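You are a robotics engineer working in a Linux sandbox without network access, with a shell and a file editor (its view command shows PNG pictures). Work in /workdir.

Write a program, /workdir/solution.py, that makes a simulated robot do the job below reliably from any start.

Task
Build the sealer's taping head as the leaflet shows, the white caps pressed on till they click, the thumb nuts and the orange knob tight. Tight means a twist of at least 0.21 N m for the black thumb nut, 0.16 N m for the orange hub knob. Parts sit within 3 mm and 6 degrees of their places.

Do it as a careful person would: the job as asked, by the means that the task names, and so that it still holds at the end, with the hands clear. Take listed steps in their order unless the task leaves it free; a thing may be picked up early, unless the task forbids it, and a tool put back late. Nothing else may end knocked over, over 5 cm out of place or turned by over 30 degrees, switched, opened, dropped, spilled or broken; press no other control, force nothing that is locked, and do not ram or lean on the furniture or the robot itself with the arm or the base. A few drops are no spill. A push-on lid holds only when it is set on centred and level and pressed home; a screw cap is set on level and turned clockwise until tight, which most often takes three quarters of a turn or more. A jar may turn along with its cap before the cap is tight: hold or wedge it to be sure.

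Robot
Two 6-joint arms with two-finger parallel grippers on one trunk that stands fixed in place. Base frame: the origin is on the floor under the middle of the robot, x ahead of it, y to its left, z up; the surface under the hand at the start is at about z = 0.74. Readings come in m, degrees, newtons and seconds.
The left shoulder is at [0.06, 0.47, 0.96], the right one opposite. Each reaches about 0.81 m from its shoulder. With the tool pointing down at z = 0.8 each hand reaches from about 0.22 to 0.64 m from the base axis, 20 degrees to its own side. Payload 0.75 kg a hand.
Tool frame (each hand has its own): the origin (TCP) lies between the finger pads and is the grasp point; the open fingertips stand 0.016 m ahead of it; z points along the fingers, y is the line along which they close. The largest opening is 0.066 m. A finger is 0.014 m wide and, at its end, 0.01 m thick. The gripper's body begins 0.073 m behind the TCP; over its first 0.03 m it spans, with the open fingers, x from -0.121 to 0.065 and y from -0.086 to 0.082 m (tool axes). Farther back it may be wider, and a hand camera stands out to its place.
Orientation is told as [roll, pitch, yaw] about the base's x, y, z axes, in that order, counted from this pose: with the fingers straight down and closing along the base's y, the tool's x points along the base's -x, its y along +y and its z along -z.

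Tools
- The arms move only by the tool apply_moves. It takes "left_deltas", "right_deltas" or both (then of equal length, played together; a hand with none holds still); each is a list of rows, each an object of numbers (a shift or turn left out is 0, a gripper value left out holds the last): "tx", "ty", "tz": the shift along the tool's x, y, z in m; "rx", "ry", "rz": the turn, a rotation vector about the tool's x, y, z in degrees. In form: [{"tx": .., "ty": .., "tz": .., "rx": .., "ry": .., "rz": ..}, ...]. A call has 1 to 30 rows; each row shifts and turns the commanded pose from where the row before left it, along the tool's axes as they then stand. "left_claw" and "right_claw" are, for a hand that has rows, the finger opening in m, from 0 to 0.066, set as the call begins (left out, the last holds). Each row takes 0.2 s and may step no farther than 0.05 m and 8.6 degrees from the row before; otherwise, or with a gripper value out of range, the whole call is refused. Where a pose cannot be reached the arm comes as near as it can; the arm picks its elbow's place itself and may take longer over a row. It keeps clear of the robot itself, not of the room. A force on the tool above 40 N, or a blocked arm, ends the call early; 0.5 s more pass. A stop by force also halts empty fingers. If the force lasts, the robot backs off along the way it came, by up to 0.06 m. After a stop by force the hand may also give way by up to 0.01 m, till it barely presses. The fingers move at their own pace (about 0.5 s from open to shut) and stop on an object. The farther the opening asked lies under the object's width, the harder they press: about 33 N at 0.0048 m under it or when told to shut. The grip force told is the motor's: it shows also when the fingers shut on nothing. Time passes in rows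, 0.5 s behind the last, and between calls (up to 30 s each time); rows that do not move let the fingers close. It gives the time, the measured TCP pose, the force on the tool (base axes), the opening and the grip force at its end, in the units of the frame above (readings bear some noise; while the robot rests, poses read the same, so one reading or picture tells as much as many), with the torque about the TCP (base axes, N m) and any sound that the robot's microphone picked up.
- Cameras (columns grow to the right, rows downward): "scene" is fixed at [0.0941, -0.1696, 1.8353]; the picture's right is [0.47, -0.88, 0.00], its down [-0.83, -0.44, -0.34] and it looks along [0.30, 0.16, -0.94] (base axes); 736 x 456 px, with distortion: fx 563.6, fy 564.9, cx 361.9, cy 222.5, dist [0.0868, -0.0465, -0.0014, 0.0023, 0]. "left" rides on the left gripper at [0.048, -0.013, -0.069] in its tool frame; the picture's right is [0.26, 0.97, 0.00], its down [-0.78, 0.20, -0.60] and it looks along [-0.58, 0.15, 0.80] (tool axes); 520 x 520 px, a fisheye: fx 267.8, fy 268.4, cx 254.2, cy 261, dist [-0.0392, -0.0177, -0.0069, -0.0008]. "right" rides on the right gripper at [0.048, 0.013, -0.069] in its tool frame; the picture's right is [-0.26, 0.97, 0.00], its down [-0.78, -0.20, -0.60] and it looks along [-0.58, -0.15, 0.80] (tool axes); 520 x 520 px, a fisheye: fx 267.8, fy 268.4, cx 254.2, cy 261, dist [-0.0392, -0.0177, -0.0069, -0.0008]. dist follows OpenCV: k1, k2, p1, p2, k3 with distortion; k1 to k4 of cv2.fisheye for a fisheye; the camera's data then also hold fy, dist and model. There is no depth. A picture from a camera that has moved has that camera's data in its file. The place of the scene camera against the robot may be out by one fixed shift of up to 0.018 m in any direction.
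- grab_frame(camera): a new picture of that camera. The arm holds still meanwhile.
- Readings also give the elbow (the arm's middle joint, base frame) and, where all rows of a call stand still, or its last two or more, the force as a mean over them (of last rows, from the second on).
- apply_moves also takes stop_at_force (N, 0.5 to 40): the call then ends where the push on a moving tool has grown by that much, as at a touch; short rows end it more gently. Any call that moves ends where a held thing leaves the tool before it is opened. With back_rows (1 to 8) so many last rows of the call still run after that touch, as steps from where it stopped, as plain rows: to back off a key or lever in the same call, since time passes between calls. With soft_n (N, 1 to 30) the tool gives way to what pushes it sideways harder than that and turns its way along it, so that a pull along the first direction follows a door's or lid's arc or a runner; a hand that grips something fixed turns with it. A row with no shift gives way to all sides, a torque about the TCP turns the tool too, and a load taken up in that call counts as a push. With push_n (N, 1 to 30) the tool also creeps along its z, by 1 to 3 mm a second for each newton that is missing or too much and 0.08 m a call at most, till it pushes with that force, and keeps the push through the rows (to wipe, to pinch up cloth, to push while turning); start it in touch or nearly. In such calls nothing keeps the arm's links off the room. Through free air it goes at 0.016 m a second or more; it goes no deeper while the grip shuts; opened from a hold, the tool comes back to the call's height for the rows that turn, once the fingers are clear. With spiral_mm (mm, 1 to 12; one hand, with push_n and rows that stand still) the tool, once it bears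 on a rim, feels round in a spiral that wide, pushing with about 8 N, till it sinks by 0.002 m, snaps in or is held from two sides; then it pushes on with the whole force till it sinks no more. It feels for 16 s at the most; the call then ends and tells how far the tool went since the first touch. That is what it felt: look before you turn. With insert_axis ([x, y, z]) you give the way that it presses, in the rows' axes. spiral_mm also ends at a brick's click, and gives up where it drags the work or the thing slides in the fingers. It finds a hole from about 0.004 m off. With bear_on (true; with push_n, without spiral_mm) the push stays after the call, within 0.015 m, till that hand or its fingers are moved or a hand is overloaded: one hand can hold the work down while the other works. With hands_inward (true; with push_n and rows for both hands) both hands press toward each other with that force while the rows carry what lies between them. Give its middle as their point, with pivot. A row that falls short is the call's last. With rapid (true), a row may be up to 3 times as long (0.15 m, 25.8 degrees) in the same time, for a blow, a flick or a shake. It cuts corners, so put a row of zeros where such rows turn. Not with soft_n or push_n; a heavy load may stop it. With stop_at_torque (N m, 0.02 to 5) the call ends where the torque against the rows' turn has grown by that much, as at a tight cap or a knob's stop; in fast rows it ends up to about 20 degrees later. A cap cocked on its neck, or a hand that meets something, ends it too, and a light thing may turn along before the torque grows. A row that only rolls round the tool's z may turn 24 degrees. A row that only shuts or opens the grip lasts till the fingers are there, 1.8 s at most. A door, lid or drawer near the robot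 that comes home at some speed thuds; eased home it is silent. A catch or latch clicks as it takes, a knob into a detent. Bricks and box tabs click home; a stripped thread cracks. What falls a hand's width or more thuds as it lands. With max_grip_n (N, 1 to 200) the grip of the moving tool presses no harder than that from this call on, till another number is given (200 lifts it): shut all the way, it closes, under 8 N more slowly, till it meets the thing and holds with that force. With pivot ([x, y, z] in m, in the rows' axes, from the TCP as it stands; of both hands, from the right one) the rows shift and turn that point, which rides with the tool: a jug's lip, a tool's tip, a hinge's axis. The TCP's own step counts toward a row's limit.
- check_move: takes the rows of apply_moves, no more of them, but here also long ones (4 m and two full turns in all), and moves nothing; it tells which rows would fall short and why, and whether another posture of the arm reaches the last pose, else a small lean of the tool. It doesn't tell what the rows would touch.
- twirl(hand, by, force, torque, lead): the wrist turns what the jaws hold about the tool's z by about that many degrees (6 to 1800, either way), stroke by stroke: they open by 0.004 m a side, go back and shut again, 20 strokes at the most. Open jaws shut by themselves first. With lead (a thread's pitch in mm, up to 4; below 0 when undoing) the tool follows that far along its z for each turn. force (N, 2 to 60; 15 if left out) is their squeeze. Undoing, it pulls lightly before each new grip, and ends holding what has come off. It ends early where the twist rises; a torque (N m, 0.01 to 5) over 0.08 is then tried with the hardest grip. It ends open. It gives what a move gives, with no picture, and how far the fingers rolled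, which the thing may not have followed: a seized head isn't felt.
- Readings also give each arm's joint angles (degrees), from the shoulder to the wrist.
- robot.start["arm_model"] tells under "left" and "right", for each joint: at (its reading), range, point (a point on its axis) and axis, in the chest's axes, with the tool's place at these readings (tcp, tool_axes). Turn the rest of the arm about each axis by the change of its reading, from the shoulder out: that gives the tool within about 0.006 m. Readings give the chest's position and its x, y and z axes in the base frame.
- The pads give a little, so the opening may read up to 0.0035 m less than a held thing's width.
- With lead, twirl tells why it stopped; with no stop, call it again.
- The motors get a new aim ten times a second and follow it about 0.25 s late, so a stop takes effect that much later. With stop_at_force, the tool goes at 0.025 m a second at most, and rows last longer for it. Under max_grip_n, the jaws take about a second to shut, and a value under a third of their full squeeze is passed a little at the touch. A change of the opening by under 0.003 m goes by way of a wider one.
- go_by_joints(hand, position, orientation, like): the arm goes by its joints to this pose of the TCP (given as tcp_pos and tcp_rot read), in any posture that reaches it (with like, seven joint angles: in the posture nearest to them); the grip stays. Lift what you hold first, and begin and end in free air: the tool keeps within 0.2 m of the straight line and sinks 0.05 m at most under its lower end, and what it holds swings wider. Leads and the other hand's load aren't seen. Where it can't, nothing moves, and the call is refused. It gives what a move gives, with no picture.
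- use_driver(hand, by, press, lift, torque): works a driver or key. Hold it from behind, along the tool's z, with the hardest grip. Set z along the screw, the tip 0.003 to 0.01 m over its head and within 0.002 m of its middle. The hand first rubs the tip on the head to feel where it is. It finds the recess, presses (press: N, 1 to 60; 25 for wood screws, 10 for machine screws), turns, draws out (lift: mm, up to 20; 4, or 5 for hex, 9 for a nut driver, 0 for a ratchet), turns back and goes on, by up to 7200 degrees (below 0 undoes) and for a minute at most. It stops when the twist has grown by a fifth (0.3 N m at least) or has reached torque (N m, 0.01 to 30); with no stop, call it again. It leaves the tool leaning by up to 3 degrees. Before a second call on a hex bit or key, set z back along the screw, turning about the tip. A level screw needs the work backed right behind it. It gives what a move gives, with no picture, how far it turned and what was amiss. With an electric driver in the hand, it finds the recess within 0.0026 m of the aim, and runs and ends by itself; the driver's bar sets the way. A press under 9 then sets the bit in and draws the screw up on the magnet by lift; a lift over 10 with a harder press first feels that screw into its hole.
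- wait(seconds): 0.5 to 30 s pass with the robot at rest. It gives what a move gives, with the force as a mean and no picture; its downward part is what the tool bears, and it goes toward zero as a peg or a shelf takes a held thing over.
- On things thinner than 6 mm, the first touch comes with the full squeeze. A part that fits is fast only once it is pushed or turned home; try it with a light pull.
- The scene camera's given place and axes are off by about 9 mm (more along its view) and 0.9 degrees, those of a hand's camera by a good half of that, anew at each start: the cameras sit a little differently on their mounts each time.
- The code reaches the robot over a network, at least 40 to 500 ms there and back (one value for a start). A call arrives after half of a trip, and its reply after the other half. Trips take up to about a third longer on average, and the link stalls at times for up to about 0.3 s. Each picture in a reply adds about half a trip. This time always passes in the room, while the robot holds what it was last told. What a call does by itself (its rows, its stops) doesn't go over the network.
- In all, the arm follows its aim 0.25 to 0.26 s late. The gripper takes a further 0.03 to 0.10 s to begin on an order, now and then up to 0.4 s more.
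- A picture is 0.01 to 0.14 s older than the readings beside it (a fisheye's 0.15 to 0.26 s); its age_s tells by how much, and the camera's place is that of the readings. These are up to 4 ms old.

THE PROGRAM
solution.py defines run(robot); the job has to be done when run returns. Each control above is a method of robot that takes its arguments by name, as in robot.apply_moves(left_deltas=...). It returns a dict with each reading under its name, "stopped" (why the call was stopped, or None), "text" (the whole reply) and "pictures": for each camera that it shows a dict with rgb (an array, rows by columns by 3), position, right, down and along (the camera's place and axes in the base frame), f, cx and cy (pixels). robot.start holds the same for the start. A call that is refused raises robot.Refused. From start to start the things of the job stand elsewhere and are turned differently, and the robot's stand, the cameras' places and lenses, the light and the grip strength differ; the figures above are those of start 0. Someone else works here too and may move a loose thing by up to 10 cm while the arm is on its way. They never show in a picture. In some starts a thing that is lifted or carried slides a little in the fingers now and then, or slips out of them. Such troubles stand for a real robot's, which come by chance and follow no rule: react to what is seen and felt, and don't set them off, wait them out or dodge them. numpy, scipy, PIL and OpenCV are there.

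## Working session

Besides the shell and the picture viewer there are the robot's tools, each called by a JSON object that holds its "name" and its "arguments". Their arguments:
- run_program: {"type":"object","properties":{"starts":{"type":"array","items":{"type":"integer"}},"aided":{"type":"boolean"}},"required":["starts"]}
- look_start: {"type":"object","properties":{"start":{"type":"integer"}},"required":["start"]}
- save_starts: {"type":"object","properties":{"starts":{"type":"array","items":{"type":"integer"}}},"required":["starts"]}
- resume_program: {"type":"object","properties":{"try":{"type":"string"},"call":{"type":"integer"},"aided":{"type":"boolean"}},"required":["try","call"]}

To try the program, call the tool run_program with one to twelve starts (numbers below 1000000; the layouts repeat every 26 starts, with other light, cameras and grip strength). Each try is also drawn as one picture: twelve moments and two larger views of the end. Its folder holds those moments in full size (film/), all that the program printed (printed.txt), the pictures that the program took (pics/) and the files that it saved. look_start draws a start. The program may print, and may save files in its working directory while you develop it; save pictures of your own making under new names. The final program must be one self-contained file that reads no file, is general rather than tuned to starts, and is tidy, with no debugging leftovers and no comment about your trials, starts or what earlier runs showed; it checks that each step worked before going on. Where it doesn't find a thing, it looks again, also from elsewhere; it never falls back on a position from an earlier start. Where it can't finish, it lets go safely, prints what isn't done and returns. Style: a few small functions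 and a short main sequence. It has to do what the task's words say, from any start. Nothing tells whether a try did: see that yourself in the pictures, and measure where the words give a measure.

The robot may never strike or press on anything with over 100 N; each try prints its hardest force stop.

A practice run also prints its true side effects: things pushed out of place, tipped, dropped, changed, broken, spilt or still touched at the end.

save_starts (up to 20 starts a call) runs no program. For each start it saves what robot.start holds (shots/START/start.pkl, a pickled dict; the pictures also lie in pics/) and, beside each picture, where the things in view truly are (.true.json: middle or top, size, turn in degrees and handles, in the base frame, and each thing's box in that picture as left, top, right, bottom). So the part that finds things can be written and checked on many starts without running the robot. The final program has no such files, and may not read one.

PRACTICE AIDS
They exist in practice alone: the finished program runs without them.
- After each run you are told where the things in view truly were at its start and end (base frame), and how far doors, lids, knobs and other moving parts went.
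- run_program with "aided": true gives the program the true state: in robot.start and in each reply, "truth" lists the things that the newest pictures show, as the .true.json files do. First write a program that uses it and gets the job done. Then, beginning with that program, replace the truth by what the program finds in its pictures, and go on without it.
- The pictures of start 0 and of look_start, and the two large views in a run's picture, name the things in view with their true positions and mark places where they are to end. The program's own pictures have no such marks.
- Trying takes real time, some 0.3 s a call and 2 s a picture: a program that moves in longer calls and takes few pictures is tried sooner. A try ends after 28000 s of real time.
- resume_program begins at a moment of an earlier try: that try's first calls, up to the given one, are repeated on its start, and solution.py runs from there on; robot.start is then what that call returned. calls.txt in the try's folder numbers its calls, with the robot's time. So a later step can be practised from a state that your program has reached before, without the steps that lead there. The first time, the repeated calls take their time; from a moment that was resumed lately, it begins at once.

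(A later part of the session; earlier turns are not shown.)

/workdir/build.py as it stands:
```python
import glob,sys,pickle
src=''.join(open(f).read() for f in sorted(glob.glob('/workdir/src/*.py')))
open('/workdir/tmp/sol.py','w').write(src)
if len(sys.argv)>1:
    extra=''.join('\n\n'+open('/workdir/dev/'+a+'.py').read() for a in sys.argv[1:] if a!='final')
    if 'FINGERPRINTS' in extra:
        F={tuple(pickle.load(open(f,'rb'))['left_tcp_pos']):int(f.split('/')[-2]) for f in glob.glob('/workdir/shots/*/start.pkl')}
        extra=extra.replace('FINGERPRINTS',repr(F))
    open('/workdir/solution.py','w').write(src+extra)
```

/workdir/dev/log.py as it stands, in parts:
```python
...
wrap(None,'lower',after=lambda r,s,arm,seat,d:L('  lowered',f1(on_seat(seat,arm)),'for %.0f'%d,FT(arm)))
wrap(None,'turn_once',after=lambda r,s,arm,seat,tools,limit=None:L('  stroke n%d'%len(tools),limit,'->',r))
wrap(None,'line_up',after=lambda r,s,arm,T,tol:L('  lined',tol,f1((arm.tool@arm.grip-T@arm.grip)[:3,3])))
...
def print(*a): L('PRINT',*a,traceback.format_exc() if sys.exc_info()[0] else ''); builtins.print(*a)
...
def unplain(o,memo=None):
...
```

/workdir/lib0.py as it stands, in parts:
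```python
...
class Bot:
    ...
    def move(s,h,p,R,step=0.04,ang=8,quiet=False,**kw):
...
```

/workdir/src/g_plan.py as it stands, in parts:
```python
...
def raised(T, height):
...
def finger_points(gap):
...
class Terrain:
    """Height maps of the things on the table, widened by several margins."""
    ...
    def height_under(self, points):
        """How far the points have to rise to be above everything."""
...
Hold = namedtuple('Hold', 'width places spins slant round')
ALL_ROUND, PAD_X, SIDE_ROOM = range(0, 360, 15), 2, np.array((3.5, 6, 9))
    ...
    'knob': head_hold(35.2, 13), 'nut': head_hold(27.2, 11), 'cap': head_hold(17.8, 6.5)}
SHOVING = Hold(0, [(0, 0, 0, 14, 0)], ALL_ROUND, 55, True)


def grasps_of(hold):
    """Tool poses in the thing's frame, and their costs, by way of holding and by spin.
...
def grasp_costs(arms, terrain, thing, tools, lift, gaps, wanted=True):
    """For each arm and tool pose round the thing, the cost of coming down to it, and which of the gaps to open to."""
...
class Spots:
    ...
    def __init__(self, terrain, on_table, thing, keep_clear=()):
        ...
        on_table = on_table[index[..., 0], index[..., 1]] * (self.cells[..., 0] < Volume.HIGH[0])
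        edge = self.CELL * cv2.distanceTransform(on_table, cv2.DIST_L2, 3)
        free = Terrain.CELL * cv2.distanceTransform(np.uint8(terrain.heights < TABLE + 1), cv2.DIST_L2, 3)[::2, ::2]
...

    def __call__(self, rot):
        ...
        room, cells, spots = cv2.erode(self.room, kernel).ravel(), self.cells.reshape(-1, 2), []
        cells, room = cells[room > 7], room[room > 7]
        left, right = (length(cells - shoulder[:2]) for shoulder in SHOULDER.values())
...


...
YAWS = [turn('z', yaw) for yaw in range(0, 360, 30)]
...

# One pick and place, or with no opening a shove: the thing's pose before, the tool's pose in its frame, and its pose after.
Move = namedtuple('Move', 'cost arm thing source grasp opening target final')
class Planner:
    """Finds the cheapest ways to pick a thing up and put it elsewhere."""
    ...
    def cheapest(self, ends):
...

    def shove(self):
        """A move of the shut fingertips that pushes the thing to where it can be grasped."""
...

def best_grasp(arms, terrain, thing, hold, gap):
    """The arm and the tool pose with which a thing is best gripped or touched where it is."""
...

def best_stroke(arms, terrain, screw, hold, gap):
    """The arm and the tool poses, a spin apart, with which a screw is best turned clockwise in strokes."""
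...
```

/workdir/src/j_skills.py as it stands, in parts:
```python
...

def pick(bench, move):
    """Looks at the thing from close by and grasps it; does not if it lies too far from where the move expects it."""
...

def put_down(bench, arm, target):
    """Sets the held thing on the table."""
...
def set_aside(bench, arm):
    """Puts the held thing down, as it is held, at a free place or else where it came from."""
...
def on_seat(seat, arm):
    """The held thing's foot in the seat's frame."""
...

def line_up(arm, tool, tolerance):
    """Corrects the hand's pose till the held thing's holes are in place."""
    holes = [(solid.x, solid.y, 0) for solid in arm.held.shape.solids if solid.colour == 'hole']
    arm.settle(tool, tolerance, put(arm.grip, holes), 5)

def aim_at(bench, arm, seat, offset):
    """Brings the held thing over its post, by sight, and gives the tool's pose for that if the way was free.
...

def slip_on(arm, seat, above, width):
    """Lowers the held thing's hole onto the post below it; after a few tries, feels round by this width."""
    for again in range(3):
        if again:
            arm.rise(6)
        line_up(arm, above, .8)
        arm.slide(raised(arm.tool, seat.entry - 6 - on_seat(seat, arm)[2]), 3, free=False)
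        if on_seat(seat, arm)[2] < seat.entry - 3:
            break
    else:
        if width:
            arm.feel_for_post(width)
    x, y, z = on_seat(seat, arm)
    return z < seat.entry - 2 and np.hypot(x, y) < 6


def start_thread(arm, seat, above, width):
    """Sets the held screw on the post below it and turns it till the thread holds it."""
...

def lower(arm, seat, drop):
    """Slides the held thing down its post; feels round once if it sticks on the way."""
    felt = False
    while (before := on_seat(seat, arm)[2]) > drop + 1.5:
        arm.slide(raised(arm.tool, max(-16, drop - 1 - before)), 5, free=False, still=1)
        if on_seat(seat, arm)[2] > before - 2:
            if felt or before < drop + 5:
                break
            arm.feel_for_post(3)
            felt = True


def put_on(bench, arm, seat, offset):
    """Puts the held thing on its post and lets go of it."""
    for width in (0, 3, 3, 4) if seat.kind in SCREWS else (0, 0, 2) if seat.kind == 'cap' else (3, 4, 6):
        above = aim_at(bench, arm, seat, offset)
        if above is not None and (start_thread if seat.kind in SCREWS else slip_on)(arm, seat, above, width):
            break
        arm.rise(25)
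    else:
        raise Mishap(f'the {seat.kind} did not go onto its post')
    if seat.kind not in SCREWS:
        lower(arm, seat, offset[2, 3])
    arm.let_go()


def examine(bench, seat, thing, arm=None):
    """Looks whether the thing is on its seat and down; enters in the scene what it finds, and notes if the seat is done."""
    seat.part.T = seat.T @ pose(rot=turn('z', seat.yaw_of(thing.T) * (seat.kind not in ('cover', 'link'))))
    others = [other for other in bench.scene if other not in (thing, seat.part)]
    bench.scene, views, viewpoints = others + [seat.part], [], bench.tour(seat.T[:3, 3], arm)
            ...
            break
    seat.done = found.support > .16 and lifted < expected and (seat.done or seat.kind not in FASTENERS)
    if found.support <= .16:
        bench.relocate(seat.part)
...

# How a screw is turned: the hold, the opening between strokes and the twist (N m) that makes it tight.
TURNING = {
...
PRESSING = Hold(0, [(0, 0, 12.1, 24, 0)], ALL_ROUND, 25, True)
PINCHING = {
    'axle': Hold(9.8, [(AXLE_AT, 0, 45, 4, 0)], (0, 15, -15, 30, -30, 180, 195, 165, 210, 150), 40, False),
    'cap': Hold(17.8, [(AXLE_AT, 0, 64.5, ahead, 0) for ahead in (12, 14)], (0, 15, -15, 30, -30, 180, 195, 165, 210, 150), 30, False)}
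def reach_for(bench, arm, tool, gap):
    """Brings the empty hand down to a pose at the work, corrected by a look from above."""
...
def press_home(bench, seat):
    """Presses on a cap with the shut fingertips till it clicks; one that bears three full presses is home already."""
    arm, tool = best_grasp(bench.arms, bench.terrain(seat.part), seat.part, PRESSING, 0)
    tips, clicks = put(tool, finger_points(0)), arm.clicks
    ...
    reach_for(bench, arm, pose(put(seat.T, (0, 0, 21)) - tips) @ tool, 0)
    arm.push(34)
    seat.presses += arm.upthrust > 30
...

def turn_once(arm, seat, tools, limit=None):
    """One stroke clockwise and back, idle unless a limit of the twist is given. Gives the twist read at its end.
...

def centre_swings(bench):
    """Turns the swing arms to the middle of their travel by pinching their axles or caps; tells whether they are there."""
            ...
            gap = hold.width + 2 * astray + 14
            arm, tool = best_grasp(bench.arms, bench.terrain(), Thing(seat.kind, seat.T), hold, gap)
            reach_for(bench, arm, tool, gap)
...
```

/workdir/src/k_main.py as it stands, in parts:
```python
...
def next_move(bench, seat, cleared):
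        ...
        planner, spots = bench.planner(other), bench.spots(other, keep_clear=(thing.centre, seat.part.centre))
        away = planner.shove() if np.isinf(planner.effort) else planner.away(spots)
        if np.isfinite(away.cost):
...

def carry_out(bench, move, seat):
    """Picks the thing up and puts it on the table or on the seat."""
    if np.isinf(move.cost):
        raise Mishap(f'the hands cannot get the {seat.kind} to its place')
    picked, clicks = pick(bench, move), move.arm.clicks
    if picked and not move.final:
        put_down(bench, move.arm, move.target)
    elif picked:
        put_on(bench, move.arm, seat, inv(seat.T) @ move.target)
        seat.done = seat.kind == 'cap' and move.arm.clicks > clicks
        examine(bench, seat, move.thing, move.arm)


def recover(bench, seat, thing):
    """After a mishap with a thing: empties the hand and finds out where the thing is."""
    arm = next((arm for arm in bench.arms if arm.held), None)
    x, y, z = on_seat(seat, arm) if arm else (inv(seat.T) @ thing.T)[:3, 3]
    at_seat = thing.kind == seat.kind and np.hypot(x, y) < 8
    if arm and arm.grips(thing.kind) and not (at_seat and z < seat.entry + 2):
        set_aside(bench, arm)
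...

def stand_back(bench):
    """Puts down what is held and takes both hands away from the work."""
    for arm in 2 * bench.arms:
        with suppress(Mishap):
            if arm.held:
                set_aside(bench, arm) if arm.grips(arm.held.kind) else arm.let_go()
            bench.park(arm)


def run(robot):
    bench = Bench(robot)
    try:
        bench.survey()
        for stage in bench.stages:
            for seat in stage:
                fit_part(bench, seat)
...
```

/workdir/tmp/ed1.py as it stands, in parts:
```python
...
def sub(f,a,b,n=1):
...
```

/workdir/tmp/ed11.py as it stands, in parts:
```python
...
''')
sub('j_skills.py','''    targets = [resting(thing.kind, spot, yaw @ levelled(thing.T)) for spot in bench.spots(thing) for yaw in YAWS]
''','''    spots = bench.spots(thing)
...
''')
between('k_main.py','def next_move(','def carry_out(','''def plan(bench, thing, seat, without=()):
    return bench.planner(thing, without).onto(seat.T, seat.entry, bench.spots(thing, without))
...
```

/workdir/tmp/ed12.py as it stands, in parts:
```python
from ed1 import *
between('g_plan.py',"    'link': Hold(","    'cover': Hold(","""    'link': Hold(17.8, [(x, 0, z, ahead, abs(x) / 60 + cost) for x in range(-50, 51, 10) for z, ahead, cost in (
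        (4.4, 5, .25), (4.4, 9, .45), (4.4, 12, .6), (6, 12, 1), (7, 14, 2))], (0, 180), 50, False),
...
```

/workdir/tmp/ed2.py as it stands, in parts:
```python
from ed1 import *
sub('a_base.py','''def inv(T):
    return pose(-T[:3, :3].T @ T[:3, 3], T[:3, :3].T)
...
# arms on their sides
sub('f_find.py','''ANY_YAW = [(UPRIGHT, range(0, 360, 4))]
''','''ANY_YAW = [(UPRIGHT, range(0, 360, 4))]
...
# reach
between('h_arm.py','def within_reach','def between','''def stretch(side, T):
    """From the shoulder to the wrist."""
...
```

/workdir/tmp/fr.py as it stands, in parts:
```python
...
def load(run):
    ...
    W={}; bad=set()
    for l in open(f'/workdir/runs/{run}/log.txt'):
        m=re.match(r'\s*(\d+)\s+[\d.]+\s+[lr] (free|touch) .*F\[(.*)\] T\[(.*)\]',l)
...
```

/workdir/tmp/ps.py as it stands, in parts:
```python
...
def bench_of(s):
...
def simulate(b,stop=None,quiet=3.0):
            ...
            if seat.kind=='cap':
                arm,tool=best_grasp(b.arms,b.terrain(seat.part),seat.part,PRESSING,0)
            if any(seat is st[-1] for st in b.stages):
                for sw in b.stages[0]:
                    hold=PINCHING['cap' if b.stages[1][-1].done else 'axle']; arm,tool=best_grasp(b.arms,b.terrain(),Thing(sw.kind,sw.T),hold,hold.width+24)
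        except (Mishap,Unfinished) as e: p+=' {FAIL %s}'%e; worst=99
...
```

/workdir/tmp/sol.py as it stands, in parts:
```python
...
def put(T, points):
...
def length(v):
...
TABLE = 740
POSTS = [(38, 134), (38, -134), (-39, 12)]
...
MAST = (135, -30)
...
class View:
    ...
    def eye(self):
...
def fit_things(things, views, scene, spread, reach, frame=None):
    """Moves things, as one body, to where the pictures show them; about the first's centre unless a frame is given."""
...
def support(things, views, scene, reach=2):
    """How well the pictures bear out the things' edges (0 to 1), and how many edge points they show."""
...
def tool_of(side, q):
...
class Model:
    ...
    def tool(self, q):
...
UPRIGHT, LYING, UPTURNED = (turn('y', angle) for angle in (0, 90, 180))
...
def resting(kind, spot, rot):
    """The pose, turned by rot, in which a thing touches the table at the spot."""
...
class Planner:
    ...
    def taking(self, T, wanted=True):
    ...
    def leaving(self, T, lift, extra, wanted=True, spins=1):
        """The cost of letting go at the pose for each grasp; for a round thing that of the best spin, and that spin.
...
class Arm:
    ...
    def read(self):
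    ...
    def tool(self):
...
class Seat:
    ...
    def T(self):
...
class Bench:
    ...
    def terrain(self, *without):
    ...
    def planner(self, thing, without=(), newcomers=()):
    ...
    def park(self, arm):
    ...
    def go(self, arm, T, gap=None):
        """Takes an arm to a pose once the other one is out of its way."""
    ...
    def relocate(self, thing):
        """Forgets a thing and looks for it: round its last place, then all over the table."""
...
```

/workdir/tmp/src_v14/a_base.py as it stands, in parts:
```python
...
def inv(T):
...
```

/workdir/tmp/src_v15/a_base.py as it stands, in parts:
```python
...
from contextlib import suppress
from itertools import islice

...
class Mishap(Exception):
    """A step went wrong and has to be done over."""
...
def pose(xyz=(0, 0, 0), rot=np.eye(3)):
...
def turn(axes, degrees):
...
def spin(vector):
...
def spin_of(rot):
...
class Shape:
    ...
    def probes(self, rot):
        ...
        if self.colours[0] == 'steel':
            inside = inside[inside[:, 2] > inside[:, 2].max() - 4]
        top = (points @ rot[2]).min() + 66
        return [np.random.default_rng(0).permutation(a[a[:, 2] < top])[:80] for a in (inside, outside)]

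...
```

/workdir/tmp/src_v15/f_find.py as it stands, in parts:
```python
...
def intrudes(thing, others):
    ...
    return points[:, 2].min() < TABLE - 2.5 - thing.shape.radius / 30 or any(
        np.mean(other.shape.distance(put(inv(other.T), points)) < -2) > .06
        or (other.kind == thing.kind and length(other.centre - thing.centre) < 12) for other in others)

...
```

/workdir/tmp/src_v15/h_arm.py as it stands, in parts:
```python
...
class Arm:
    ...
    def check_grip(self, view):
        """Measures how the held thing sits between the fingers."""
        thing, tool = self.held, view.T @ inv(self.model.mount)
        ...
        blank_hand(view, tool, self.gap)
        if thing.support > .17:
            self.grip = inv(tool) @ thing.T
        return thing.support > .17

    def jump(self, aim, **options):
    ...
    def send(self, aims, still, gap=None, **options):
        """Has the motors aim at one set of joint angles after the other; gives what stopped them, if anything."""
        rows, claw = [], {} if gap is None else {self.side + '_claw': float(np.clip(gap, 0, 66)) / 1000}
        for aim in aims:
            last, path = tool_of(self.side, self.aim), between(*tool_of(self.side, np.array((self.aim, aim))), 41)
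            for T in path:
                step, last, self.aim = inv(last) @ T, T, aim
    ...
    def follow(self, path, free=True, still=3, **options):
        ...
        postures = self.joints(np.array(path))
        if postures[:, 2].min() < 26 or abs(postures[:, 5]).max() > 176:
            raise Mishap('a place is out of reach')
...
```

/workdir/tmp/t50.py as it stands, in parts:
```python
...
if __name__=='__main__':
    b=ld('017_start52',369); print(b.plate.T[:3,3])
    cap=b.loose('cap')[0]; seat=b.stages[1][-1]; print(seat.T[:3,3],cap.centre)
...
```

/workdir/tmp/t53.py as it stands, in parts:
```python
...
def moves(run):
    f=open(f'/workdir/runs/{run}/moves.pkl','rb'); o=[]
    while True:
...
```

```bash
cd /workdir/tmp; cat > t68.py <<'E'
from t50 import *
import re,glob
from t43 import *
E
cat t43.py | head -20; cat > t68.py <<'E'
from t50 import *
import re,glob
def moves(run):
    f=open(f'/workdir/runs/{run}/moves.pkl','rb'); o={}
    while True:
        try: m=pickle.load(f); o[m['n']]=m
        except EOFError: return o
for run in ('57','58','59','64','74','76'):
    run='017_start'+run; b=unplain(pickle.load(open(sorted(glob.glob(f'/workdir/runs/{run}/state*.pkl'))[-1],'rb')))[0]; M=moves(run)
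    Ls=open(f'/workdir/runs/{run}/log.txt').read().split('\n'); o=''; on=False
    axes=[put(b.plate.T,(*p,80)) for p in POSTS+[MAST]]
    for l in Ls:
        if 'TIGHTEN' in l: on=True; o+='\n'+run[-2:]+' '; first=True
        if 'EXAMINE' in l: on=False
        if on and 'stopped' in l: stop=True
        m=re.search(r'^ *(\d+) .* touch n(\d+) to \[(.*?)\] miss \[(.*?)\]\[(.*?)\] F\[(.*?)\] T\[(.*?)\]',l)
        if on and m: last=m
        if on and 'stroke n' in l:
            n=int(last[1]); to,miss,rot,F,T=(np.array(last[k].split(),float) for k in range(3,8)); p=to+miss
            k=np.argmin([length((a-p)[:2]) for a in axes]); tool=tool_of(M[n]['side'],M[n]['q'])
            if first: o+='%s tilt %.0f off %.1f: '%('knob' if k==3 else 'nut',tilt(tool),length((axes[k]-p)[:2])); first=False
            if 'inf' in l: o+='S '; continue
            o+='%s%.0f/%.0f/%.0f '%('*' if last[2]=='3' else '',100*T[2],100*(T[2]+np.cross((p-axes[k])/1000,F)[2]),-100*T@tool[:3,2])
    print(o)
E
python3 t68.py
```

```text
import glob,re,sys,collections
D=collections.defaultdict(list); G=collections.defaultdict(list)
for d in sorted(glob.glob('/workdir/runs/%s_*'%sys.argv[1])):
    s=d.split('start')[1]; L=open(d+'/log.txt').read().split('\n'); mode=None
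    for i,l in enumerate(L):
        w=l.split()
        if len(w)>2 and w[2] in('MOVE','AIM_AT','EXAMINE','PUT_DOWN','CENTRE_SWINGS'): mode=w[2]
        if len(w)>3 and w[2]=='MOVE': kind=re.search(r'MOVE ([a-z ]*)\(',l).group(1); tl=re.search(r'tilt (\S*)',l); tl=tl and tl.group(1)
        m=re.search(r' (DONE|NOT ON|ON) ([a-z ]*)$',l)
        if m:
            for p in L[i-1::-1]:
                if 'fit '+m.group(2)+' v' in p:
                    D[m.group(2)].append(re.search(r'sup (\S*)/',p).group(1)[1:]+('' if m.group(1)!='NOT ON' else 'N')); break
        m=re.search(r'fit ([a-z ]*) v(\d+) moved \[([^\]]*)\]\[([^\]]*)\] sup (\S*)',l)
        if m and mode in('AIM_AT','PUT_DOWN') and m.group(1)==kind and float(l.split('at [')[1].split()[2].rstrip(']'))>795+0*1 and ('arm' not in kind or 'yaw' in l):
            t=[float(x) for x in m.group(3).split()]; r=[float(x) for x in m.group(4).split()]
            if max(map(abs,t))>3 or max(map(abs,r[:2]))>3.5 or float(m.group(5).split('/')[0])<.25: G[kind].append('%s:%s(%s) [%s][%s] %s'%(s,m.group(2),tl,m.group(3),m.group(4),m.group(5)))
for k,v in D.items(): print(k,' '.join(sorted(v)))
for k,v in G.items(): print('GRIP',k,' | '.join(v).replace('-0.0','0').replace('0.','.'))

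57 nut tilt -2 off 1.9: *3/4/2 8/8/7 0/0/1 4/4/6 2/2/1 6/6/5 6/6/5 S *4/5/5 5/6/4 -2/-2/-2 8/8/7 S *21/20/20 17/2/17 S S S 
57 nut tilt 2 off 1.9: *3/4/4 8/8/7 3/4/2 4/4/4 3/4/1 2/3/2 3/4/2 4/4/4 4/6/2 9/10/9 5/5/5 36/37/36 S S 
57 nut tilt 2 off 2.6: *3/6/4 9/10/8 2/2/1 -5/-3/-5 8/8/8 4/4/4 3/4/2 7/7/5 5/4/3 5/5/5 5/5/4 S *33/35/34 S 
57 knob tilt 27 off 1.4: *-2/-2/-2 10/13/11 13/16/13 S *5/4/4 11/15/0 11/18/2 8/10/11 14/18/10 7/12/9 11/16/3 14/18/4 15/19/1 14/20/4 15/19/9 10/12/14 17/21/11 14/20/1 10/14/7 -4/-5/4 5/9/6 10/16/-3 59/63/39 *55/54/34 *55/54/33 

58 nut tilt 3 off 3.8: *4/5/4 5/7/5 2/3/2 2/5/2 5/3/4 0/3/1 4/7/4 5/8/6 3/7/4 3/6/3 5/7/4 29/30/28 *36/33/36 *33/31/30 
58 nut tilt 3 off 1.4: *4/2/3 10/11/4 12/13/5 9/11/4 11/12/4 6/7/1 10/12/8 10/13/5 9/12/4 7/10/6 10/11/4 27/31/24 S S *7/7/8 *11/10/10 S *12/10/11 S *22/19/20 25/24/21 S *19/16/18 25/25/20 5/-43/2 5/-42/2 9/-35/7 S *26/24/25 S *26/25/26 S S 
58 nut tilt -2 off 2.9: *0/0/-1 34/15/31 *10/11/8 S *22/23/23 41/34/39 S S 
58 
58 nut tilt 11 off 2.0: *2/-1/-0 8/4/4 5/3/-4 11/8/4 9/4/0 10/6/1 7/4/4 7/4/-3 8/6/-1 9/6/-0 12/10/5 2/2/3 8/6/-1 10/8/2 7/6/5 5/3/1 23/21/18 -6/11/-5 24/21/20 21/9/16 28/24/21 *20/20/17 28/25/23 *21/22/17 3/-23/-3 26/15/22 *-3/5/-1 7/14/7 29/20/21 *26/26/25 *24/24/25 *28/28/27 *30/31/27 
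58 knob tilt 50 off 6.8: *11/8/-4 24/31/-6 22/28/-5 20/26/-10 17/27/-21 22/29/-20 14/22/-18 20/28/-14 19/29/-17 18/25/-18 25/37/-8 23/29/-4 25/32/-4 20/26/-13 24/32/-1 25/33/-3 21/28/-1 21/28/-8 24/30/7 22/31/-1 11/19/-22 24/29/1 21/27/-8 18/26/6 22/28/-10 26/31/-4 19/27/-15 25/34/-2 29/35/-0 21/30/-2 26/31/-1 27/33/-7 22/31/-7 21/28/-10 19/29/-13 44/54/-1 *31/31/14 *40/40/28 

59 nut tilt -4 off 1.6: *2/2/3 11/12/11 6/8/7 5/5/5 7/7/6 2/4/5 9/10/9 4/7/6 4/7/7 5/7/5 10/11/9 S *43/42/44 *29/30/28 
59 nut tilt -6 off 2.0: *6/9/3 4/5/6 4/5/6 6/6/10 6/7/6 3/4/7 S *4/9/-1 4/5/7 8/8/6 14/14/10 6/6/10 4/7/5 31/31/30 *26/31/25 S S S 
59 nut tilt -4 off 2.9: *0/-1/0 5/7/7 8/10/8 8/13/11 9/11/8 2/5/3 4/10/6 5/8/5 4/8/4 6/11/9 4/9/8 29/31/29 *2/0/3 S *31/33/31 S 
59 knob tilt 38 off 2.6: *-2/-2/-2 12/18/-4 21/23/17 *5/4/3 26/29/13 S *9/9/3 *0/-0/10 21/23/20 *-5/-6/-5 16/18/11 23/26/13 *8/8/6 15/19/11 18/22/4 *0/-0/-1 19/23/12 *-2/-3/5 20/24/4 *2/1/-4 21/24/12 *-2/-2/-5 19/23/7 *2/2/10 20/22/7 *-5/-5/5 16/19/3 19/22/9 *-8/-8/2 20/24/5 *1/1/6 19/23/7 *-1/-1/-6 19/22/9 *1/1/-2 66/72/28 *42/42/22 *39/38/18 

64 nut tilt -3 off 2.3: *0/0/-1 5/5/5 4/5/2 2/3/3 7/7/5 7/8/7 5/6/3 5/5/4 7/7/5 8/8/8 6/6/5 20/20/21 25/11/26 *24/24/23 S *21/20/20 S S S 
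64 nut tilt -1 off 2.1: *0/0/0 -2/0/-2 3/6/4 -1/-0/-2 4/6/4 7/8/6 7/8/7 3/5/3 5/6/5 -1/0/-1 6/8/7 25/27/26 S S 
64 nut tilt -1 off 3.3: *-2/-1/-2 7/10/7 2/5/2 6/10/7 8/10/8 5/8/6 6/10/6 5/8/5 4/7/4 4/6/4 3/6/3 12/16/13 12/15/13 S S S 
64 knob tilt 30 off 1.4: *2/0/-3 22/22/13 *8/9/5 24/25/18 *8/9/1 17/19/6 18/22/-1 21/23/3 19/22/7 15/17/16 25/28/1 *4/5/-1 19/21/-1 16/22/-1 20/22/8 18/22/-3 23/25/10 *5/5/-1 18/20/-1 10/12/14 24/28/18 *6/7/6 19/21/16 56/59/27 *31/33/11 *35/36/22 

74 nut tilt 1 off 2.1: *5/6/5 0/1/0 4/5/3 3/4/2 3/4/3 2/3/2 3/4/3 5/6/5 3/4/2 7/8/7 8/10/7 S S S 
74 nut tilt -1 off 3.0: *1/2/1 3/2/3 S *8/7/8 S *9/10/9 S *8/8/8 7/6/7 7/7/7 3/1/3 8/9/7 5/3/5 8/8/9 17/16/16 S S S 
74 nut tilt 1 off 3.9: *2/5/2 10/10/9 3/3/3 S *5/8/6 S *4/5/5 4/4/4 4/4/3 S *5/6/5 5/5/5 S *5/5/6 1/1/1 S *8/8/8 S *6/6/7 5/5/5 1/1/0 18/18/17 S *37/37/37 *40/40/40 
74 knob tilt 42 off 2.0: *-2/-6/-3 16/17/-2 14/16/1 12/13/-5 S *5/4/16 17/18/3 15/16/2 15/17/-2 16/18/2 17/18/2 17/19/1 14/17/-3 14/16/1 18/19/4 *-1/-2/-3 15/17/-0 18/19/6 *2/1/-9 15/18/8 13/15/19 18/20/13 *0/-1/4 20/20/12 *1/0/-5 15/16/-2 16/18/-2 16/17/-2 14/15/-2 18/19/1 *0/-1/-2 60/60/29 *50/49/22 S 

76 nut tilt 6 off 2.7: *6/8/7 5/6/5 8/6/8 S *7/5/4 3/3/2 7/4/7 8/6/6 7/6/5 2/-1/3 4/7/3 S *10/8/4 S S S 
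76 nut tilt 0 off 1.2: *4/4/4 -2/-1/-2 8/9/8 6/7/6 -1/1/-1 3/5/3 1/6/1 3/6/3 2/4/2 6/10/6 5/7/5 28/31/28 *21/21/21 S S S 
76 nut tilt 5 off 2.0: *0/-2/-0 10/9/7 12/11/11 5/3/2 6/6/5 7/5/4 8/6/4 9/7/7 5/2/2 8/7/6 2/2/3 29/29/28 *25/26/23 *26/28/25 
```

```bash
cd /workdir/tmp; cp -r ../src src_v16; cat > ed13.py <<'E'
from ed1 import *
# finder
sub('a_base.py',"""            inside = inside[inside[:, 2] > inside[:, 2].max() - 4]
""","""            inside = inside[inside[:, 2] > inside[:, 2].max() - 4]
            outside = outside[(outside[:, 2] > outside[:, 2].max() - 4) | (rot[2, 2] < .9)]
""")
sub('f_find.py',"points)) < -2) > .06\n","points)) < (3 if other.kind == 'leaflet' else -2)) > .06\n")
# planner
sub('g_plan.py',"SHOVING = Hold(0, [(0, 0, 0, 14, 0)], ALL_ROUND, 55, True)\n","")
between('g_plan.py',"        edge = self.CELL * cv2.dist","        cells, room = cells[room > 7]",'''        self.edge = self.CELL * cv2.distanceTransform(on_table, cv2.DIST_L2, 3)
        self.room = np.minimum(Terrain.CELL * cv2.distanceTransform(np.uint8(terrain.heights < TABLE + 1), cv2.DIST_L2, 3)[::2, ::2], 50)
        for place in keep_clear:
            self.room = np.minimum(self.room, length(self.cells - np.float32(place[:2])) - 90)

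    def least(self, values, footprint):
        """For each cell, the least of the values under the footprint."""
        footprint = np.rint(footprint / self.CELL).astype(int)
        reach = abs(footprint).max()
        kernel = np.zeros((2 * reach + 1,) * 2, np.uint8)
        kernel[tuple((footprint + reach).T)] = 1
        return cv2.erode(values, kernel).ravel()

    def __call__(self, rot):
        """Spots, well apart, for the thing at this turn: most of them near both arms, some near one."""
        footprint = ((self.shape.skin - self.shape.centre) @ rot.T)[:, :2]
        room = self.least(self.room, footprint) * (self.least(self.edge, footprint / 3) > 26)
        cells, spots = self.cells.reshape(-1, 2), []
''')
sub('g_plan.py',"# One pick and place, or with no opening a shove:","# One pick and place, or with no opening a drag:")
between('g_plan.py',"    def shove(self):","def best_grasp(",'''    def drag(self):
        """A move of the shut fingertips, pressed on the thing's top, that takes it to where it can be grasped."""
        kind, T, moves = self.thing.kind, self.thing.T, [self.cheapest([])]
        skin = put(T, self.thing.shape.skin)
        tools = touching(skin[skin[:, 2] > skin[:, 2].max() - 1].mean(0) + (0, 0, 3), 60)
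        for way in (distance * yaw[:, 0] for distance in (30, 45) for yaw in YAWS):
            shifts = [pose(part * way) for part in np.linspace(0, 1, 4)]
            bumps = [self.terrain.height_under(put(shift, skin)) for shift in shifts]
            if max(bumps[1:]) > 2:
                continue
            cost = Planner(self.arms, self.terrain, Thing(kind, shifts[-1] @ T)).effort + np.mean(
                [grasp_costs(self.arms, self.terrain, Thing(kind, shift @ T), shift @ tools, 30, [0])[0] for shift in shifts], 0)
            arm, k = np.unravel_index(cost.argmin(), cost.shape)
            moves.append(Move(cost.min(), self.arms[arm], self.thing, T, inv(T) @ tools[k], 0, shifts[-1] @ T, False))
        return min(moves, key=lambda move: move.cost)


def touching(place, slant):
    """Tool poses, up to this slant, in which the lowest edge of the shut fingertips is at the place."""
    tools = grasps_of(Hold(0, [(0, 0, 0, 0, 0)], ALL_ROUND, slant, True))[0].reshape(-1, 4, 4)
    for tool in tools:
        tips = put(tool, finger_points(0))
        tool[:3, 3] += place - tips[tips[:, 2] < tips[:, 2].min() + 1].mean(0)
    return tools


''')
between('g_plan.py',"def best_grasp(","def best_stroke(",'''def best_pose(arms, terrain, thing, tools, gap):
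    """The arm, and the one of these tool poses, with which a thing is best gripped or touched where it is."""
    cost = grasp_costs(arms, terrain, thing, tools, 30, [gap])[0]
    if np.isinf(cost.min()):
        raise Mishap(f'the hands cannot get at the {thing.kind}')
    arm, *k = np.unravel_index(cost.argmin(), cost.shape)
    return arms[arm], tools[tuple(k)]


''')
# arm
sub('h_arm.py',"""            last, path = tool_of(self.side, self.aim), between(*tool_of(self.side, np.array((self.aim, aim))), 41)
""","""            stride = np.interp(aim[1], (45, 58), (41, 7)) if self.held else 41
            last, path = tool_of(self.side, self.aim), between(*tool_of(self.side, np.array((self.aim, aim))), stride)
""")
sub('h_arm.py','''after the other; gives what stopped them, if anything."""''','''after the other; gives what stopped them, if anything.

        An arm that carries something goes slowly when it leans far out."""''')
sub('h_arm.py',"postures[:, 2].min() < 26 or","postures[:, 2].min() < min(26, last[2] - 1) or")
sub('h_arm.py',"""        if thing.support > .17:
            self.grip = inv(tool) @ thing.T
        return thing.support > .17
""","""        if thing.support > .17:
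            self.grip = inv(tool) @ thing.T
        return thing.support > .12
""")
sub('h_arm.py','"""Measures how the held thing sits between the fingers."""','"""Measures how the held thing sits between the fingers; tells whether it is seen there."""')
# skills
between('j_skills.py',"def pick(bench, move):","def put_down(",'''def approach(bench, move):
    """Looks at the thing from close by and brings the fingers to it, unless it lies too far from where the move expects it."""
    arm, thing, views = move.arm, move.thing, []
    arm.fix, thing.T = np.eye(4), move.source
    lowest = put(thing.T @ move.grasp, finger_points(move.opening))[:, 2].min()
    clear = put(thing.T, thing.shape.rims[:, :3])[:, 2].max() - lowest
    for height in (70, 12 if move.opening else 30):
        above = within_reach(arm.side, raised(thing.T @ move.grasp, clear + height))
        arm.slide(above, 18, still=4) if views else bench.go(arm, above, move.opening)
        views.append(arm.look())
        lean = .3 if thing.level else 3
        fit_things([thing], views, bench.scene, (3, 3, 1.5, lean, lean, 3), 10)
        if support([thing], views[-1:], bench.scene)[0] < .2:
            thing.T = move.source
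            bench.phantoms.append(thing)
            raise Mishap(f'the {thing.kind} is not where it was')
    if length(thing.centre - put(move.source, thing.shape.centre)) > 6:
        return False
    tool = thing.T @ move.grasp
    arm.settle(within_reach(arm.side, raised(tool, clear + 12)), 2)
    if not arm.descend(tool):
        raise Mishap(f'something is in the way of the fingers at the {thing.kind}')
    arm.settle(tool, 1.5, tries=2)
    return True


def pick(move):
    """Shuts the fingers on the thing, which the pads line up with themselves."""
    arm, thing = move.arm, move.thing
    arm.grasp(thing.kind)
    miss = inv(thing.T @ move.grasp) @ arm.tool
    arm.held, arm.source = thing, thing.T
    arm.grip = inv(move.grasp @ pose(miss[:3, 3] * (1, 0, 1), spin(spin_of(miss[:3, :3]) * (0, 1, 0))))


def drag(bench, move):
    """Draws the thing along the table under the fingertips, and looks where it has got to."""
    arm, way = move.arm, move.target @ inv(move.source)
    arm.push(8)
    arm.slide(way @ raised(arm.tool, -2.5), 4, free=False)
    arm.rise(40)
    move.thing.T = move.target
    bench.relocate(move.thing)


''')
between('j_skills.py',"def slip_on(","def start_thread(",'''def slip_on(arm, seat, above, width):
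    """Lowers the held thing's hole onto the post below it, at places ever farther round its aim; then feels round by this width."""
    for k in range(5 if width else 12):
        if k:
            arm.rise(6)
        line_up(arm, pose(.6 * np.sqrt(k) * turn('z', 137.5 * k)[:, 0]) @ above, .8, 3 if k else 5)
        arm.slide(raised(arm.tool, seat.entry - 6 - on_seat(seat, arm)[2]), 3, free=False)
        if on_seat(seat, arm)[2] < seat.entry - 3:
            break
    else:
        if width:
            arm.feel_for_post(width)
    x, y, z = on_seat(seat, arm)
    return z < seat.entry - 2 and np.hypot(x, y) < 6


''')
sub('j_skills.py',"def line_up(arm, tool, tolerance):","def line_up(arm, tool, tolerance, tries=5):")
sub('j_skills.py',"put(arm.grip, holes), 5)","put(arm.grip, holes), tries)")
between('j_skills.py',"def lower(","def examine(",'''def lower(arm, seat, drop):
    """Slides the held thing down its post, feeling round once if it sticks; tells whether the post still guides it."""
    felt = False
    while (before := on_seat(seat, arm)[2]) > drop + 1.5:
        arm.slide(raised(arm.tool, max(-16, drop - 1 - before)), 5, free=False, still=1)
        if on_seat(seat, arm)[2] > before - 2:
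            if felt or before < drop + 5:
                break
            arm.feel_for_post(3)
            felt = True
    return length(on_seat(seat, arm)[:2]) < 6


def put_on(bench, arm, seat, offset):
    """Puts the held thing on its post and lets go of it. A post on a single swing arm would give way to feeling round."""
    gives_way = seat in bench.stages[1] and len(seat.hosts) == 1
    for width in (0, 3, 3, 4) if seat.kind in SCREWS else (0, 0, 0) if gives_way else (3, 4, 6):
        above = aim_at(bench, arm, seat, offset)
        if above is not None and (start_thread(arm, seat, above, width) if seat.kind in SCREWS
                                  else slip_on(arm, seat, above, width) and lower(arm, seat, offset[2, 3])):
            return arm.let_go()
        arm.rise(25)
    raise Mishap(f'the {seat.kind} did not go onto its post')


''')
sub('j_skills.py',"found.support > .16 and","found.support > .22 and")
sub('j_skills.py',"found.support <= .16","found.support <= .22")
between('j_skills.py',"# How a screw is turned","PINCHING = {",'''# How a screw is turned: the hold, the opening between strokes, the twist (N m) that makes it tight and the grip (N) for that.
TURNING = {
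    'nut': (Hold(27.2, [(-PAD_X, 0, 14, ahead, cost) for ahead, cost in ((8, 0), (11, .3), (14, .9))], ALL_ROUND, 45, True),
            37, .21, 200),
    'knob': (Hold(35.2, [(-PAD_X, 0, 17, ahead, ahead / 20) for ahead in (4, 8, 12)], ALL_ROUND, 50, True), 49, .16, 26)}
''')
between('j_skills.py',"    arm, tool = best_grasp(bench.arms, bench.terrain(seat.part)","    arm.push(34)",'''    arm, tool = best_pose(bench.arms, bench.terrain(seat.part), seat.part, touching(put(seat.T, (0, 0, 21)), 25), 0)
    clicks = arm.clicks
    reach_for(bench, arm, tool, 0)
''')
between('j_skills.py',"def turn_once(","def centre_swings(",'''def turn_once(arm, seat, tools, force=None, **options):
    """One stroke clockwise and back, idle unless a force for the grip is given. Gives the twist at its end, if it got there."""
    opening, axis = TURNING[seat.kind][1], put(inv(tools[0]), [put(seat.T, (0, 0, 12))])
    if force:
        arm.grasp(seat.kind, force)
    try:
        twist = arm.twist if arm.follow(tools[1:], free=False, still=0, **options) else np.nan
    finally:
        arm.set_gap(opening)
    reached = np.argmax((tools[:, :3, :3] * arm.tool[:3, :3]).sum((1, 2)))
    arm.follow(tools[reached::-1])
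    arm.settle(tools[0], 1.2, axis)
    return twist


def tighten(bench, seat):
    """Turns a screw in long strokes till it resists, then in short ones till it has borne the twist asked for several times.

    The twist has eased a little by the time it is read, so that many strokes that come near it count as well."""
    hold, opening, needed, force = TURNING[seat.kind]
    arm, tools = best_stroke(bench.arms, bench.terrain(seat.part), seat.part, hold, opening)
    reach_for(bench, arm, tools[0], opening)
    idle, resists, proof = np.nan_to_num(turn_once(arm, seat, tools[:4])), False, 0
    for _ in range(24 + 16 * len(ALL_ROUND) // (len(tools) - 1)):
        if resists:
            twist = turn_once(arm, seat, tools[:4], force) - idle
            proof += 1 if twist > needed + .03 else .25 * (twist > .13)
        else:
            twist, proof = turn_once(arm, seat, tools, 26, stop_at_torque=.3) - idle, 0
        resists = not twist < (.1 if resists else .15)
        if proof >= 3:
            seat.done = True
            return arm
    raise Mishap(f'the {seat.kind} does not get tight')


''')
sub('j_skills.py',"best_grasp(bench.arms, bench.terrain(), Thing(seat.kind, seat.T), hold, gap)","best_pose(bench.arms, bench.terrain(), Thing(seat.kind, seat.T), seat.T @ grasps_of(hold)[0], gap)")
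sub('j_skills.py',"""            seat.part.T = seat.T
    return False""","""            for moved in [seat, *bench.stages[1]] if hold is PINCHING['axle'] else bench.stages[0] + bench.stages[1]:
                moved.part.T = moved.T
    return False""")
# main
sub('k_main.py',"planner.shove()","planner.drag()")
between('k_main.py',"def carry_out(","def recover(",'''def carry_out(bench, move, seat):
    """Drags the thing, or picks it up and puts it on the table or on the seat."""
    if np.isinf(move.cost):
        bench.phantoms.append(move.thing)
        raise Mishap(f'the hands cannot get the {seat.kind} to its place')
    if not approach(bench, move):
        return
    if not move.opening:
        return drag(bench, move)
    pick(move)
    if not move.final:
        return put_down(bench, move.arm, move.target)
    clicks = move.arm.clicks
    put_on(bench, move.arm, seat, inv(seat.T) @ move.target)
    seat.done = seat.kind == 'cap' and move.arm.clicks > clicks
    examine(bench, seat, move.thing, move.arm)


''')
between('k_main.py',"def stand_back(","def run(",'''def stand_back(bench):
    """Puts down what is held, at last right where it is, and takes both hands away from the work."""
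    for last_try, arm in product((False, False, True), bench.arms):
        with suppress(Mishap):
            if arm.held and arm.grips(arm.held.kind) and not last_try:
                set_aside(bench, arm)
            elif arm.held:
                with suppress(Mishap):
                    skin = put(arm.tool @ arm.grip, arm.held.shape.skin)
                    arm.descend(raised(arm.tool, bench.terrain(arm.held).height_under(skin) * arm.grips(arm.held.kind)))
                arm.let_go()
            bench.park(arm)


''')
sub('a_base.py',"from itertools import islice","from itertools import islice, product")
E
python3 ed13.py && python3 ../build.py && python3 t43.py 017 | grep -v GRIP
sed -i 's/arm,tool=best_grasp(b.arms,b.terrain(seat.part),seat.part,PRESSING,0)/arm,tool=best_pose(b.arms,b.terrain(seat.part),seat.part,touching(put(seat.T,(0,0,21)),25),0)/; s/best_grasp(b.arms,b.terrain(),Thing(sw.kind,sw.T),hold,hold.width+24)/best_pose(b.arms,b.terrain(),Thing(sw.kind,sw.T),sw.T@grasps_of(hold)[0],hold.width+24)/; s/SHOVE/DRAG/' ps.py
export OMP_NUM_THREADS=1; python3 ps.py 0 10 > o1.txt & python3 ps.py 15 3 > o2.txt; wait; cat o1.txt o2.txt
```

```text
black arm .37 .39 .39 .40 .41 .41 .42 .42 .43
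blue arm .03N .41 .41 .42 .42 .44 .45 .45 .45 .46N .47
link .41 .42 .44 .45 .45 .46 .47 .53 .73N
red roller .74 .75 .75 .76 .76 .76 .76 .77
black roller .70 .70 .72 .73 .73 .73 .74 .76
cap .47 .50 .51 .51 .51 .51 .51 .51 .52 .52 .52 .52 .52 .52 .52 .52 .53 .53 .54 .54 .54 .54 .54 .55 .55 .56 .56 .56
white roller .03N .04N .47 .53 .53 .54 .56 .56 .60 .62 .64 .64 .66 .70 .75
brass roller .34 .34 .35 .35 .36 .36 .38
tube .14 .17 .45 .48 .49 .49 .49 .50 .50 .50 .50 .51 .51 .52 .53 .53 .53 .54
cover .34 .54 .57 .58 .58 .60
nut .40 .43 .43 .44 .44 .44 .44 .44 .45 .46 .46 .47 .47 .47 .48 .48 .48 .50 .51 .51 .51 .52 .52 .52 .52 .52 .52 .52 .53 .53 .53 .54 .54 .54 .54 .55 .56 .56
hub .32 .33 .33 .34 .34 .36
roll .46 .48 .48 .52 .54
knob .33 .36 .38 .40 .48 .50 .52 .53 .54 .54
0 [428.  50.] 60s 24 moves | blue arm l2.0[-0>0] r0.0[0>0] | cap <hub>r1.4[30>30] <roll>l0.0[-0>0] l3.7[35>35]DRAG l2.8[30>30] | nut (90)r5.5[40>-50] {l 195 t0} | knob r3.2[31>40] {l 75 t40}
10 [480.   1.] 27s 24 moves | blue arm l5.5[40>40] r0.0[0>0] | red <cap>r3.4[-30>-30] r0.4[15>15] | tube r2.0[-0>0] l0.0[5>5] | nut r3.3[15>15] l0.6[-10>-10] {l 195 t5} | nut <hub>r0.9[20>20] r3.6[40>40] {l 135 t15} | roll FAIL
15 [ 480. -200.] 28s 29 moves | link l8.3[-20>-20] r2.3[-10>-10] | brass r4.5[50>50] | cover l3.1[20>20] r0.5[15>15] | nut (50)r4.1[20>20]DRAG <roll>r2.3[35>35] <hub>r0.3[-0>0] <hub>l0.2[10>10] <roll>l0.0[0>0] <knob>r0.0[0>0] <knob>r0.0[0>0](90) FAIL {r 195 t0} | hub l3.0[10>10] r0.8[25>25]
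3 [479. -99.] 20s 25 moves | blue arm <red>r0.1[10>10] l2.0[5>5] r0.0[0>0] | link l8.8[-0>0] r4.8[20>20] | cover l4.0[4>10] r1.9[35>35] | roll l5.8[30>30] r1.6[-20>-20]
```

```bash
cd /workdir/tmp; cat > t69.py <<'E'
from t61 import *
b=bench_of(10); seat=simulate(b,stop=18); t=[t for t in b.scene if t.kind=='roll'][0]; pl=b.planner(t); sp=b.spots(t)
onward=np.min([pl.leaving(raised(seat.T,d),seat.entry+25-d,d/12)[0] for d in (0,12,24)],0); print(onward.min((1,2)))
print(np.array(sp(UPRIGHT)).T)
fp=((sp.shape.skin-sp.shape.centre))[:,:2]; R=sp.least(sp.room,fp).reshape(sp.room.shape); E=sp.least(sp.edge,fp/3).reshape(R.shape)
for x in range(352,420,12):
  for y in range(-200,260,24):
    T=resting('roll',np.array((x,y)),UPRIGHT)
    if pl.terrain.height_under(put(T,t.shape.skin))>.5: continue
    c=pl.taking(T)[0]; i,j=(x-60)//4,(y+900)//4
    if np.isfinite(c.min((1,2))).all(): print(x,y,R[i,j],E[i,j],(c+onward).min().round(1),(pl.leaving(T,20,0)[0]+pl.sources[0][1]).min().round(1))
E
python3 t69.py
```

```text
[ inf 2.28]
[[ 368.  644.  660.  368.  692.  368.  388.  600.  612.  636.  380.  492.  548.  492.  524.]
 [ 264.  136.  200.  332.   92.  208.  236.   92.  124.  100.  296.  596.  560. -596. -536.]]
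352 -152 15.28 7.64 3.6 1.3
352 -128 0.0 7.64 3.6 0.9
352 136 6.5586 11.46 3.8 0.3
352 160 15.28 11.46 4.0 0.3
352 184 19.1 11.46 4.5 0.3
352 208 22.4144 11.46 7.5 0.3
364 -152 3.82 19.1 3.6 1.6
364 136 1.91 22.92 4.0 0.3
364 160 3.82 22.92 4.1 0.3
364 184 7.64 22.92 4.9 0.3
```

```bash
cd /workdir/tmp; sed -i 's|self.least(self.edge, footprint / 3) > 26|self.least(self.edge, footprint / 5) > 20|' ../src/g_plan.py; python3 ../build.py; export OMP_NUM_THREADS=1; python3 ps.py 10 1 2 4 5 6 7 8 9 11 12 > o1.txt & python3 ps.py 13 14 16 17 18 19 20 21 22 23 24 > o2.txt; wait; cat o1.txt o2.txt | cut -c1-420
```

```text
10 [480.   1.] 27s 26 moves | blue arm l5.6[40>40] r0.0[0>0] | red <cap>r3.4[-30>-30] r0.4[15>15] | tube r2.0[-0>0] l0.0[5>5] | nut r2.9[15>15] l0.2[-10>-10] {l 195 t5} | nut <hub>r0.8[20>20] r3.6[40>40] {l 135 t15} | roll l6.2[-15>-15] r3.9[35>35]
1 [431.  50.] 23s 22 moves | tube r2.0[0>0] l0.0[0>0] | nut r2.5[10>10] l0.3[10>10] {l 195 t0} | knob r3.9[45>45] {l 75 t40}
2 [380. 101.] 21s 24 moves | black arm <blue arm>l1.8[0>-0] l0.0[0>0] | blue arm <cap>l0.8[-0>0] r0.0[5>5] | white r3.1[45>45] | cover <nut>(29)l3.2[-14>25] l0.0[0>0] | knob r4.4[-10>5] l0.8[15>15] {l 135 t25}
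4 [430.  50.] 18s 21 moves | black arm <blue arm>l1.0[0>0] l0.0[0>0] | knob r4.0[50>50] {l 75 t40}
5 [431. -50.] 61s 24 moves | blue arm l2.0[5>5] r0.0[0>0] | red <cap>l0.8[-0>0] r0.0[0>0] | cap (180)r8.8[40>-40] (90)r3.3[45>-45] 23s | roll l4.2[25>25] r1.4[15>15]
6 [480.   0.] 118s 24 moves | blue arm l2.3[-15>-15] r0.0[0>0] | white r4.1[45>45] | tube r2.0[-0>0] l0.0[-5>-5] | tube r6.2[55>55] | nut r2.6[-10>-10] l0.3[-10>-10] {l 195 t5} 51s | nut (180)r10.0[-25>55] (90)r2.6[45>-45] {l 135 t15} 21s | roll l6.9[50>50]
7 [433.  50.] 37s 23 moves | blue arm <red>l0.0[0>0] l1.0[-20>-20] | tube r2.0[-0>0] l0.0[0>0] | tube l4.4[45>45] | nut r2.5[10>10] l0.3[10>10] {l 195 t0} | knob (35)r4.3[10>45] {l 75 t40}
8 [432. -50.] 29s 22 moves | blue arm l2.0[-0>0] r0.0[0>0] | tube (90)r5.7[30>-60] | roll l4.4[30>30] r1.4[15>15]
9 [429. -50.] 28s 23 moves | blue arm l2.0[-0>0] r0.0[0>0] | hub <roll>l1.5[30>30] r0.5[20>20] | roll l3.4[0>0] r1.4[15>15] | knob (43)r5.7[2>45] {r 105 t30}
11 [ 380. -101.] 17s 23 moves | blue arm l2.0[-0>0] r0.0[0>0] | black <cap>r1.9[10>10] r0.1[-5>-5] | hub <roll>r1.9[-5>-5] r0.0[-5>-5] | knob r3.1[-9>10] {r 195 t5}
12 [429. -51.] 16s 22 moves | blue arm l2.0[-0>0] r0.0[0>0] | roll l4.5[30>30] r1.3[15>15]
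13 [430. -50.] 11s 21 moves | white (90)r3.8[45>-45] | roll l4.5[30>30] r1.4[15>15] | knob (22)r3.5[17>35] {r 105 t30}
14 [380.  -0.] 26s 24 moves | black <brass>l0.1[-0>0] <cap>r2.4[0>0] r0.0[0>0] | tube (90)r6.3[-20>70] r0.0[0>0] | hub <roll>l0.3[15>15] r0.4[20>20]
16 [380.  -0.] 20s 22 moves | blue arm l3.3[20>20] | black <cap>l1.4[-0>0] r0.0[-5>-5] | tube (90)r5.2[-25>65] r0.0[0>0]
17 [430. -50.] 40s 25 moves | blue arm <brass>r0.2[10>10] l2.0[-0>0] r0.0[0>0] | white (90)r6.0[10>10] (90)r3.2[50>-40] | white (90)r4.8[-30>60] | hub <roll>l1.6[35>35] r0.5[20>20] | roll l3.4[0>0] r1.4[15>15]
18 [431. -50.] 22s 24 moves | blue arm l3.8[35>35] r0.0[0>0] | white (90)r5.2[-25>65] r0.0[0>0] | hub <roll>l1.7[35>35] r0.5[20>20] | roll l3.4[0>0] r1.4[15>15]
19 [429. -49.] 39s 24 moves | blue arm <white>r0.2[10>10] l2.0[-0>0] r0.0[0>0] | brass (90)r3.6[-35>55] | tube (90)r4.0[-15>75] | tube (90)r6.7[-20>70] r0.0[0>0] | roll l4.2[25>25] r1.4[15>15]
20 [381.  -1.] 44s 24 moves | blue arm <brass>l0.3[10>10] r0.0[0>0] | cap (90)r11.9[0>0] (90)r3.3[45>-45] | white (90)r6.6[10>10] (90)r3.4[50>-40] | hub <roll>l0.2[10>10] r0.5[20>20]
21 [429. -51.] 26s 23 moves | blue arm <tube>r0.1[10>10] l2.7[15>15] r0.0[0>0] | white (90)r3.2[50>-40] | roll l4.1[25>25] r1.3[15>15]
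22 [431.  50.] 25s 22 moves | black arm <nut>l0.2[0>0] l0.0[0>0] | brass (90)r5.9[-25>65] | tube r2.4[20>20] l0.0[0>0]
23 [430.  49.] 22s 25 moves | blue arm <knob>l3.0[-0>0] l1.0[-20>-20] | brass l3.6[40>40] | white r3.7[40>40] | tube r2.0[-0>0] l0.0[0>0] | tube r3.1[-40>-40] | nut r2.5[10>10] l0.3[10>10] {l 195 t0} | nut r3.3[20>20] {l 195 t0} | knob l5.4[10>10] r4.4[5>5] r2.4[40>40] {l 75 t40}
24 [430. -50.] 14s 23 moves | blue arm l2.0[-0>0] r0.0[0>0] | hub <roll>l1.7[35>35] r0.5[20>20] | roll l3.4[0>0] r1.4[15>15] | knob (38)r3.6[-19>20] {r 105 t30}
```

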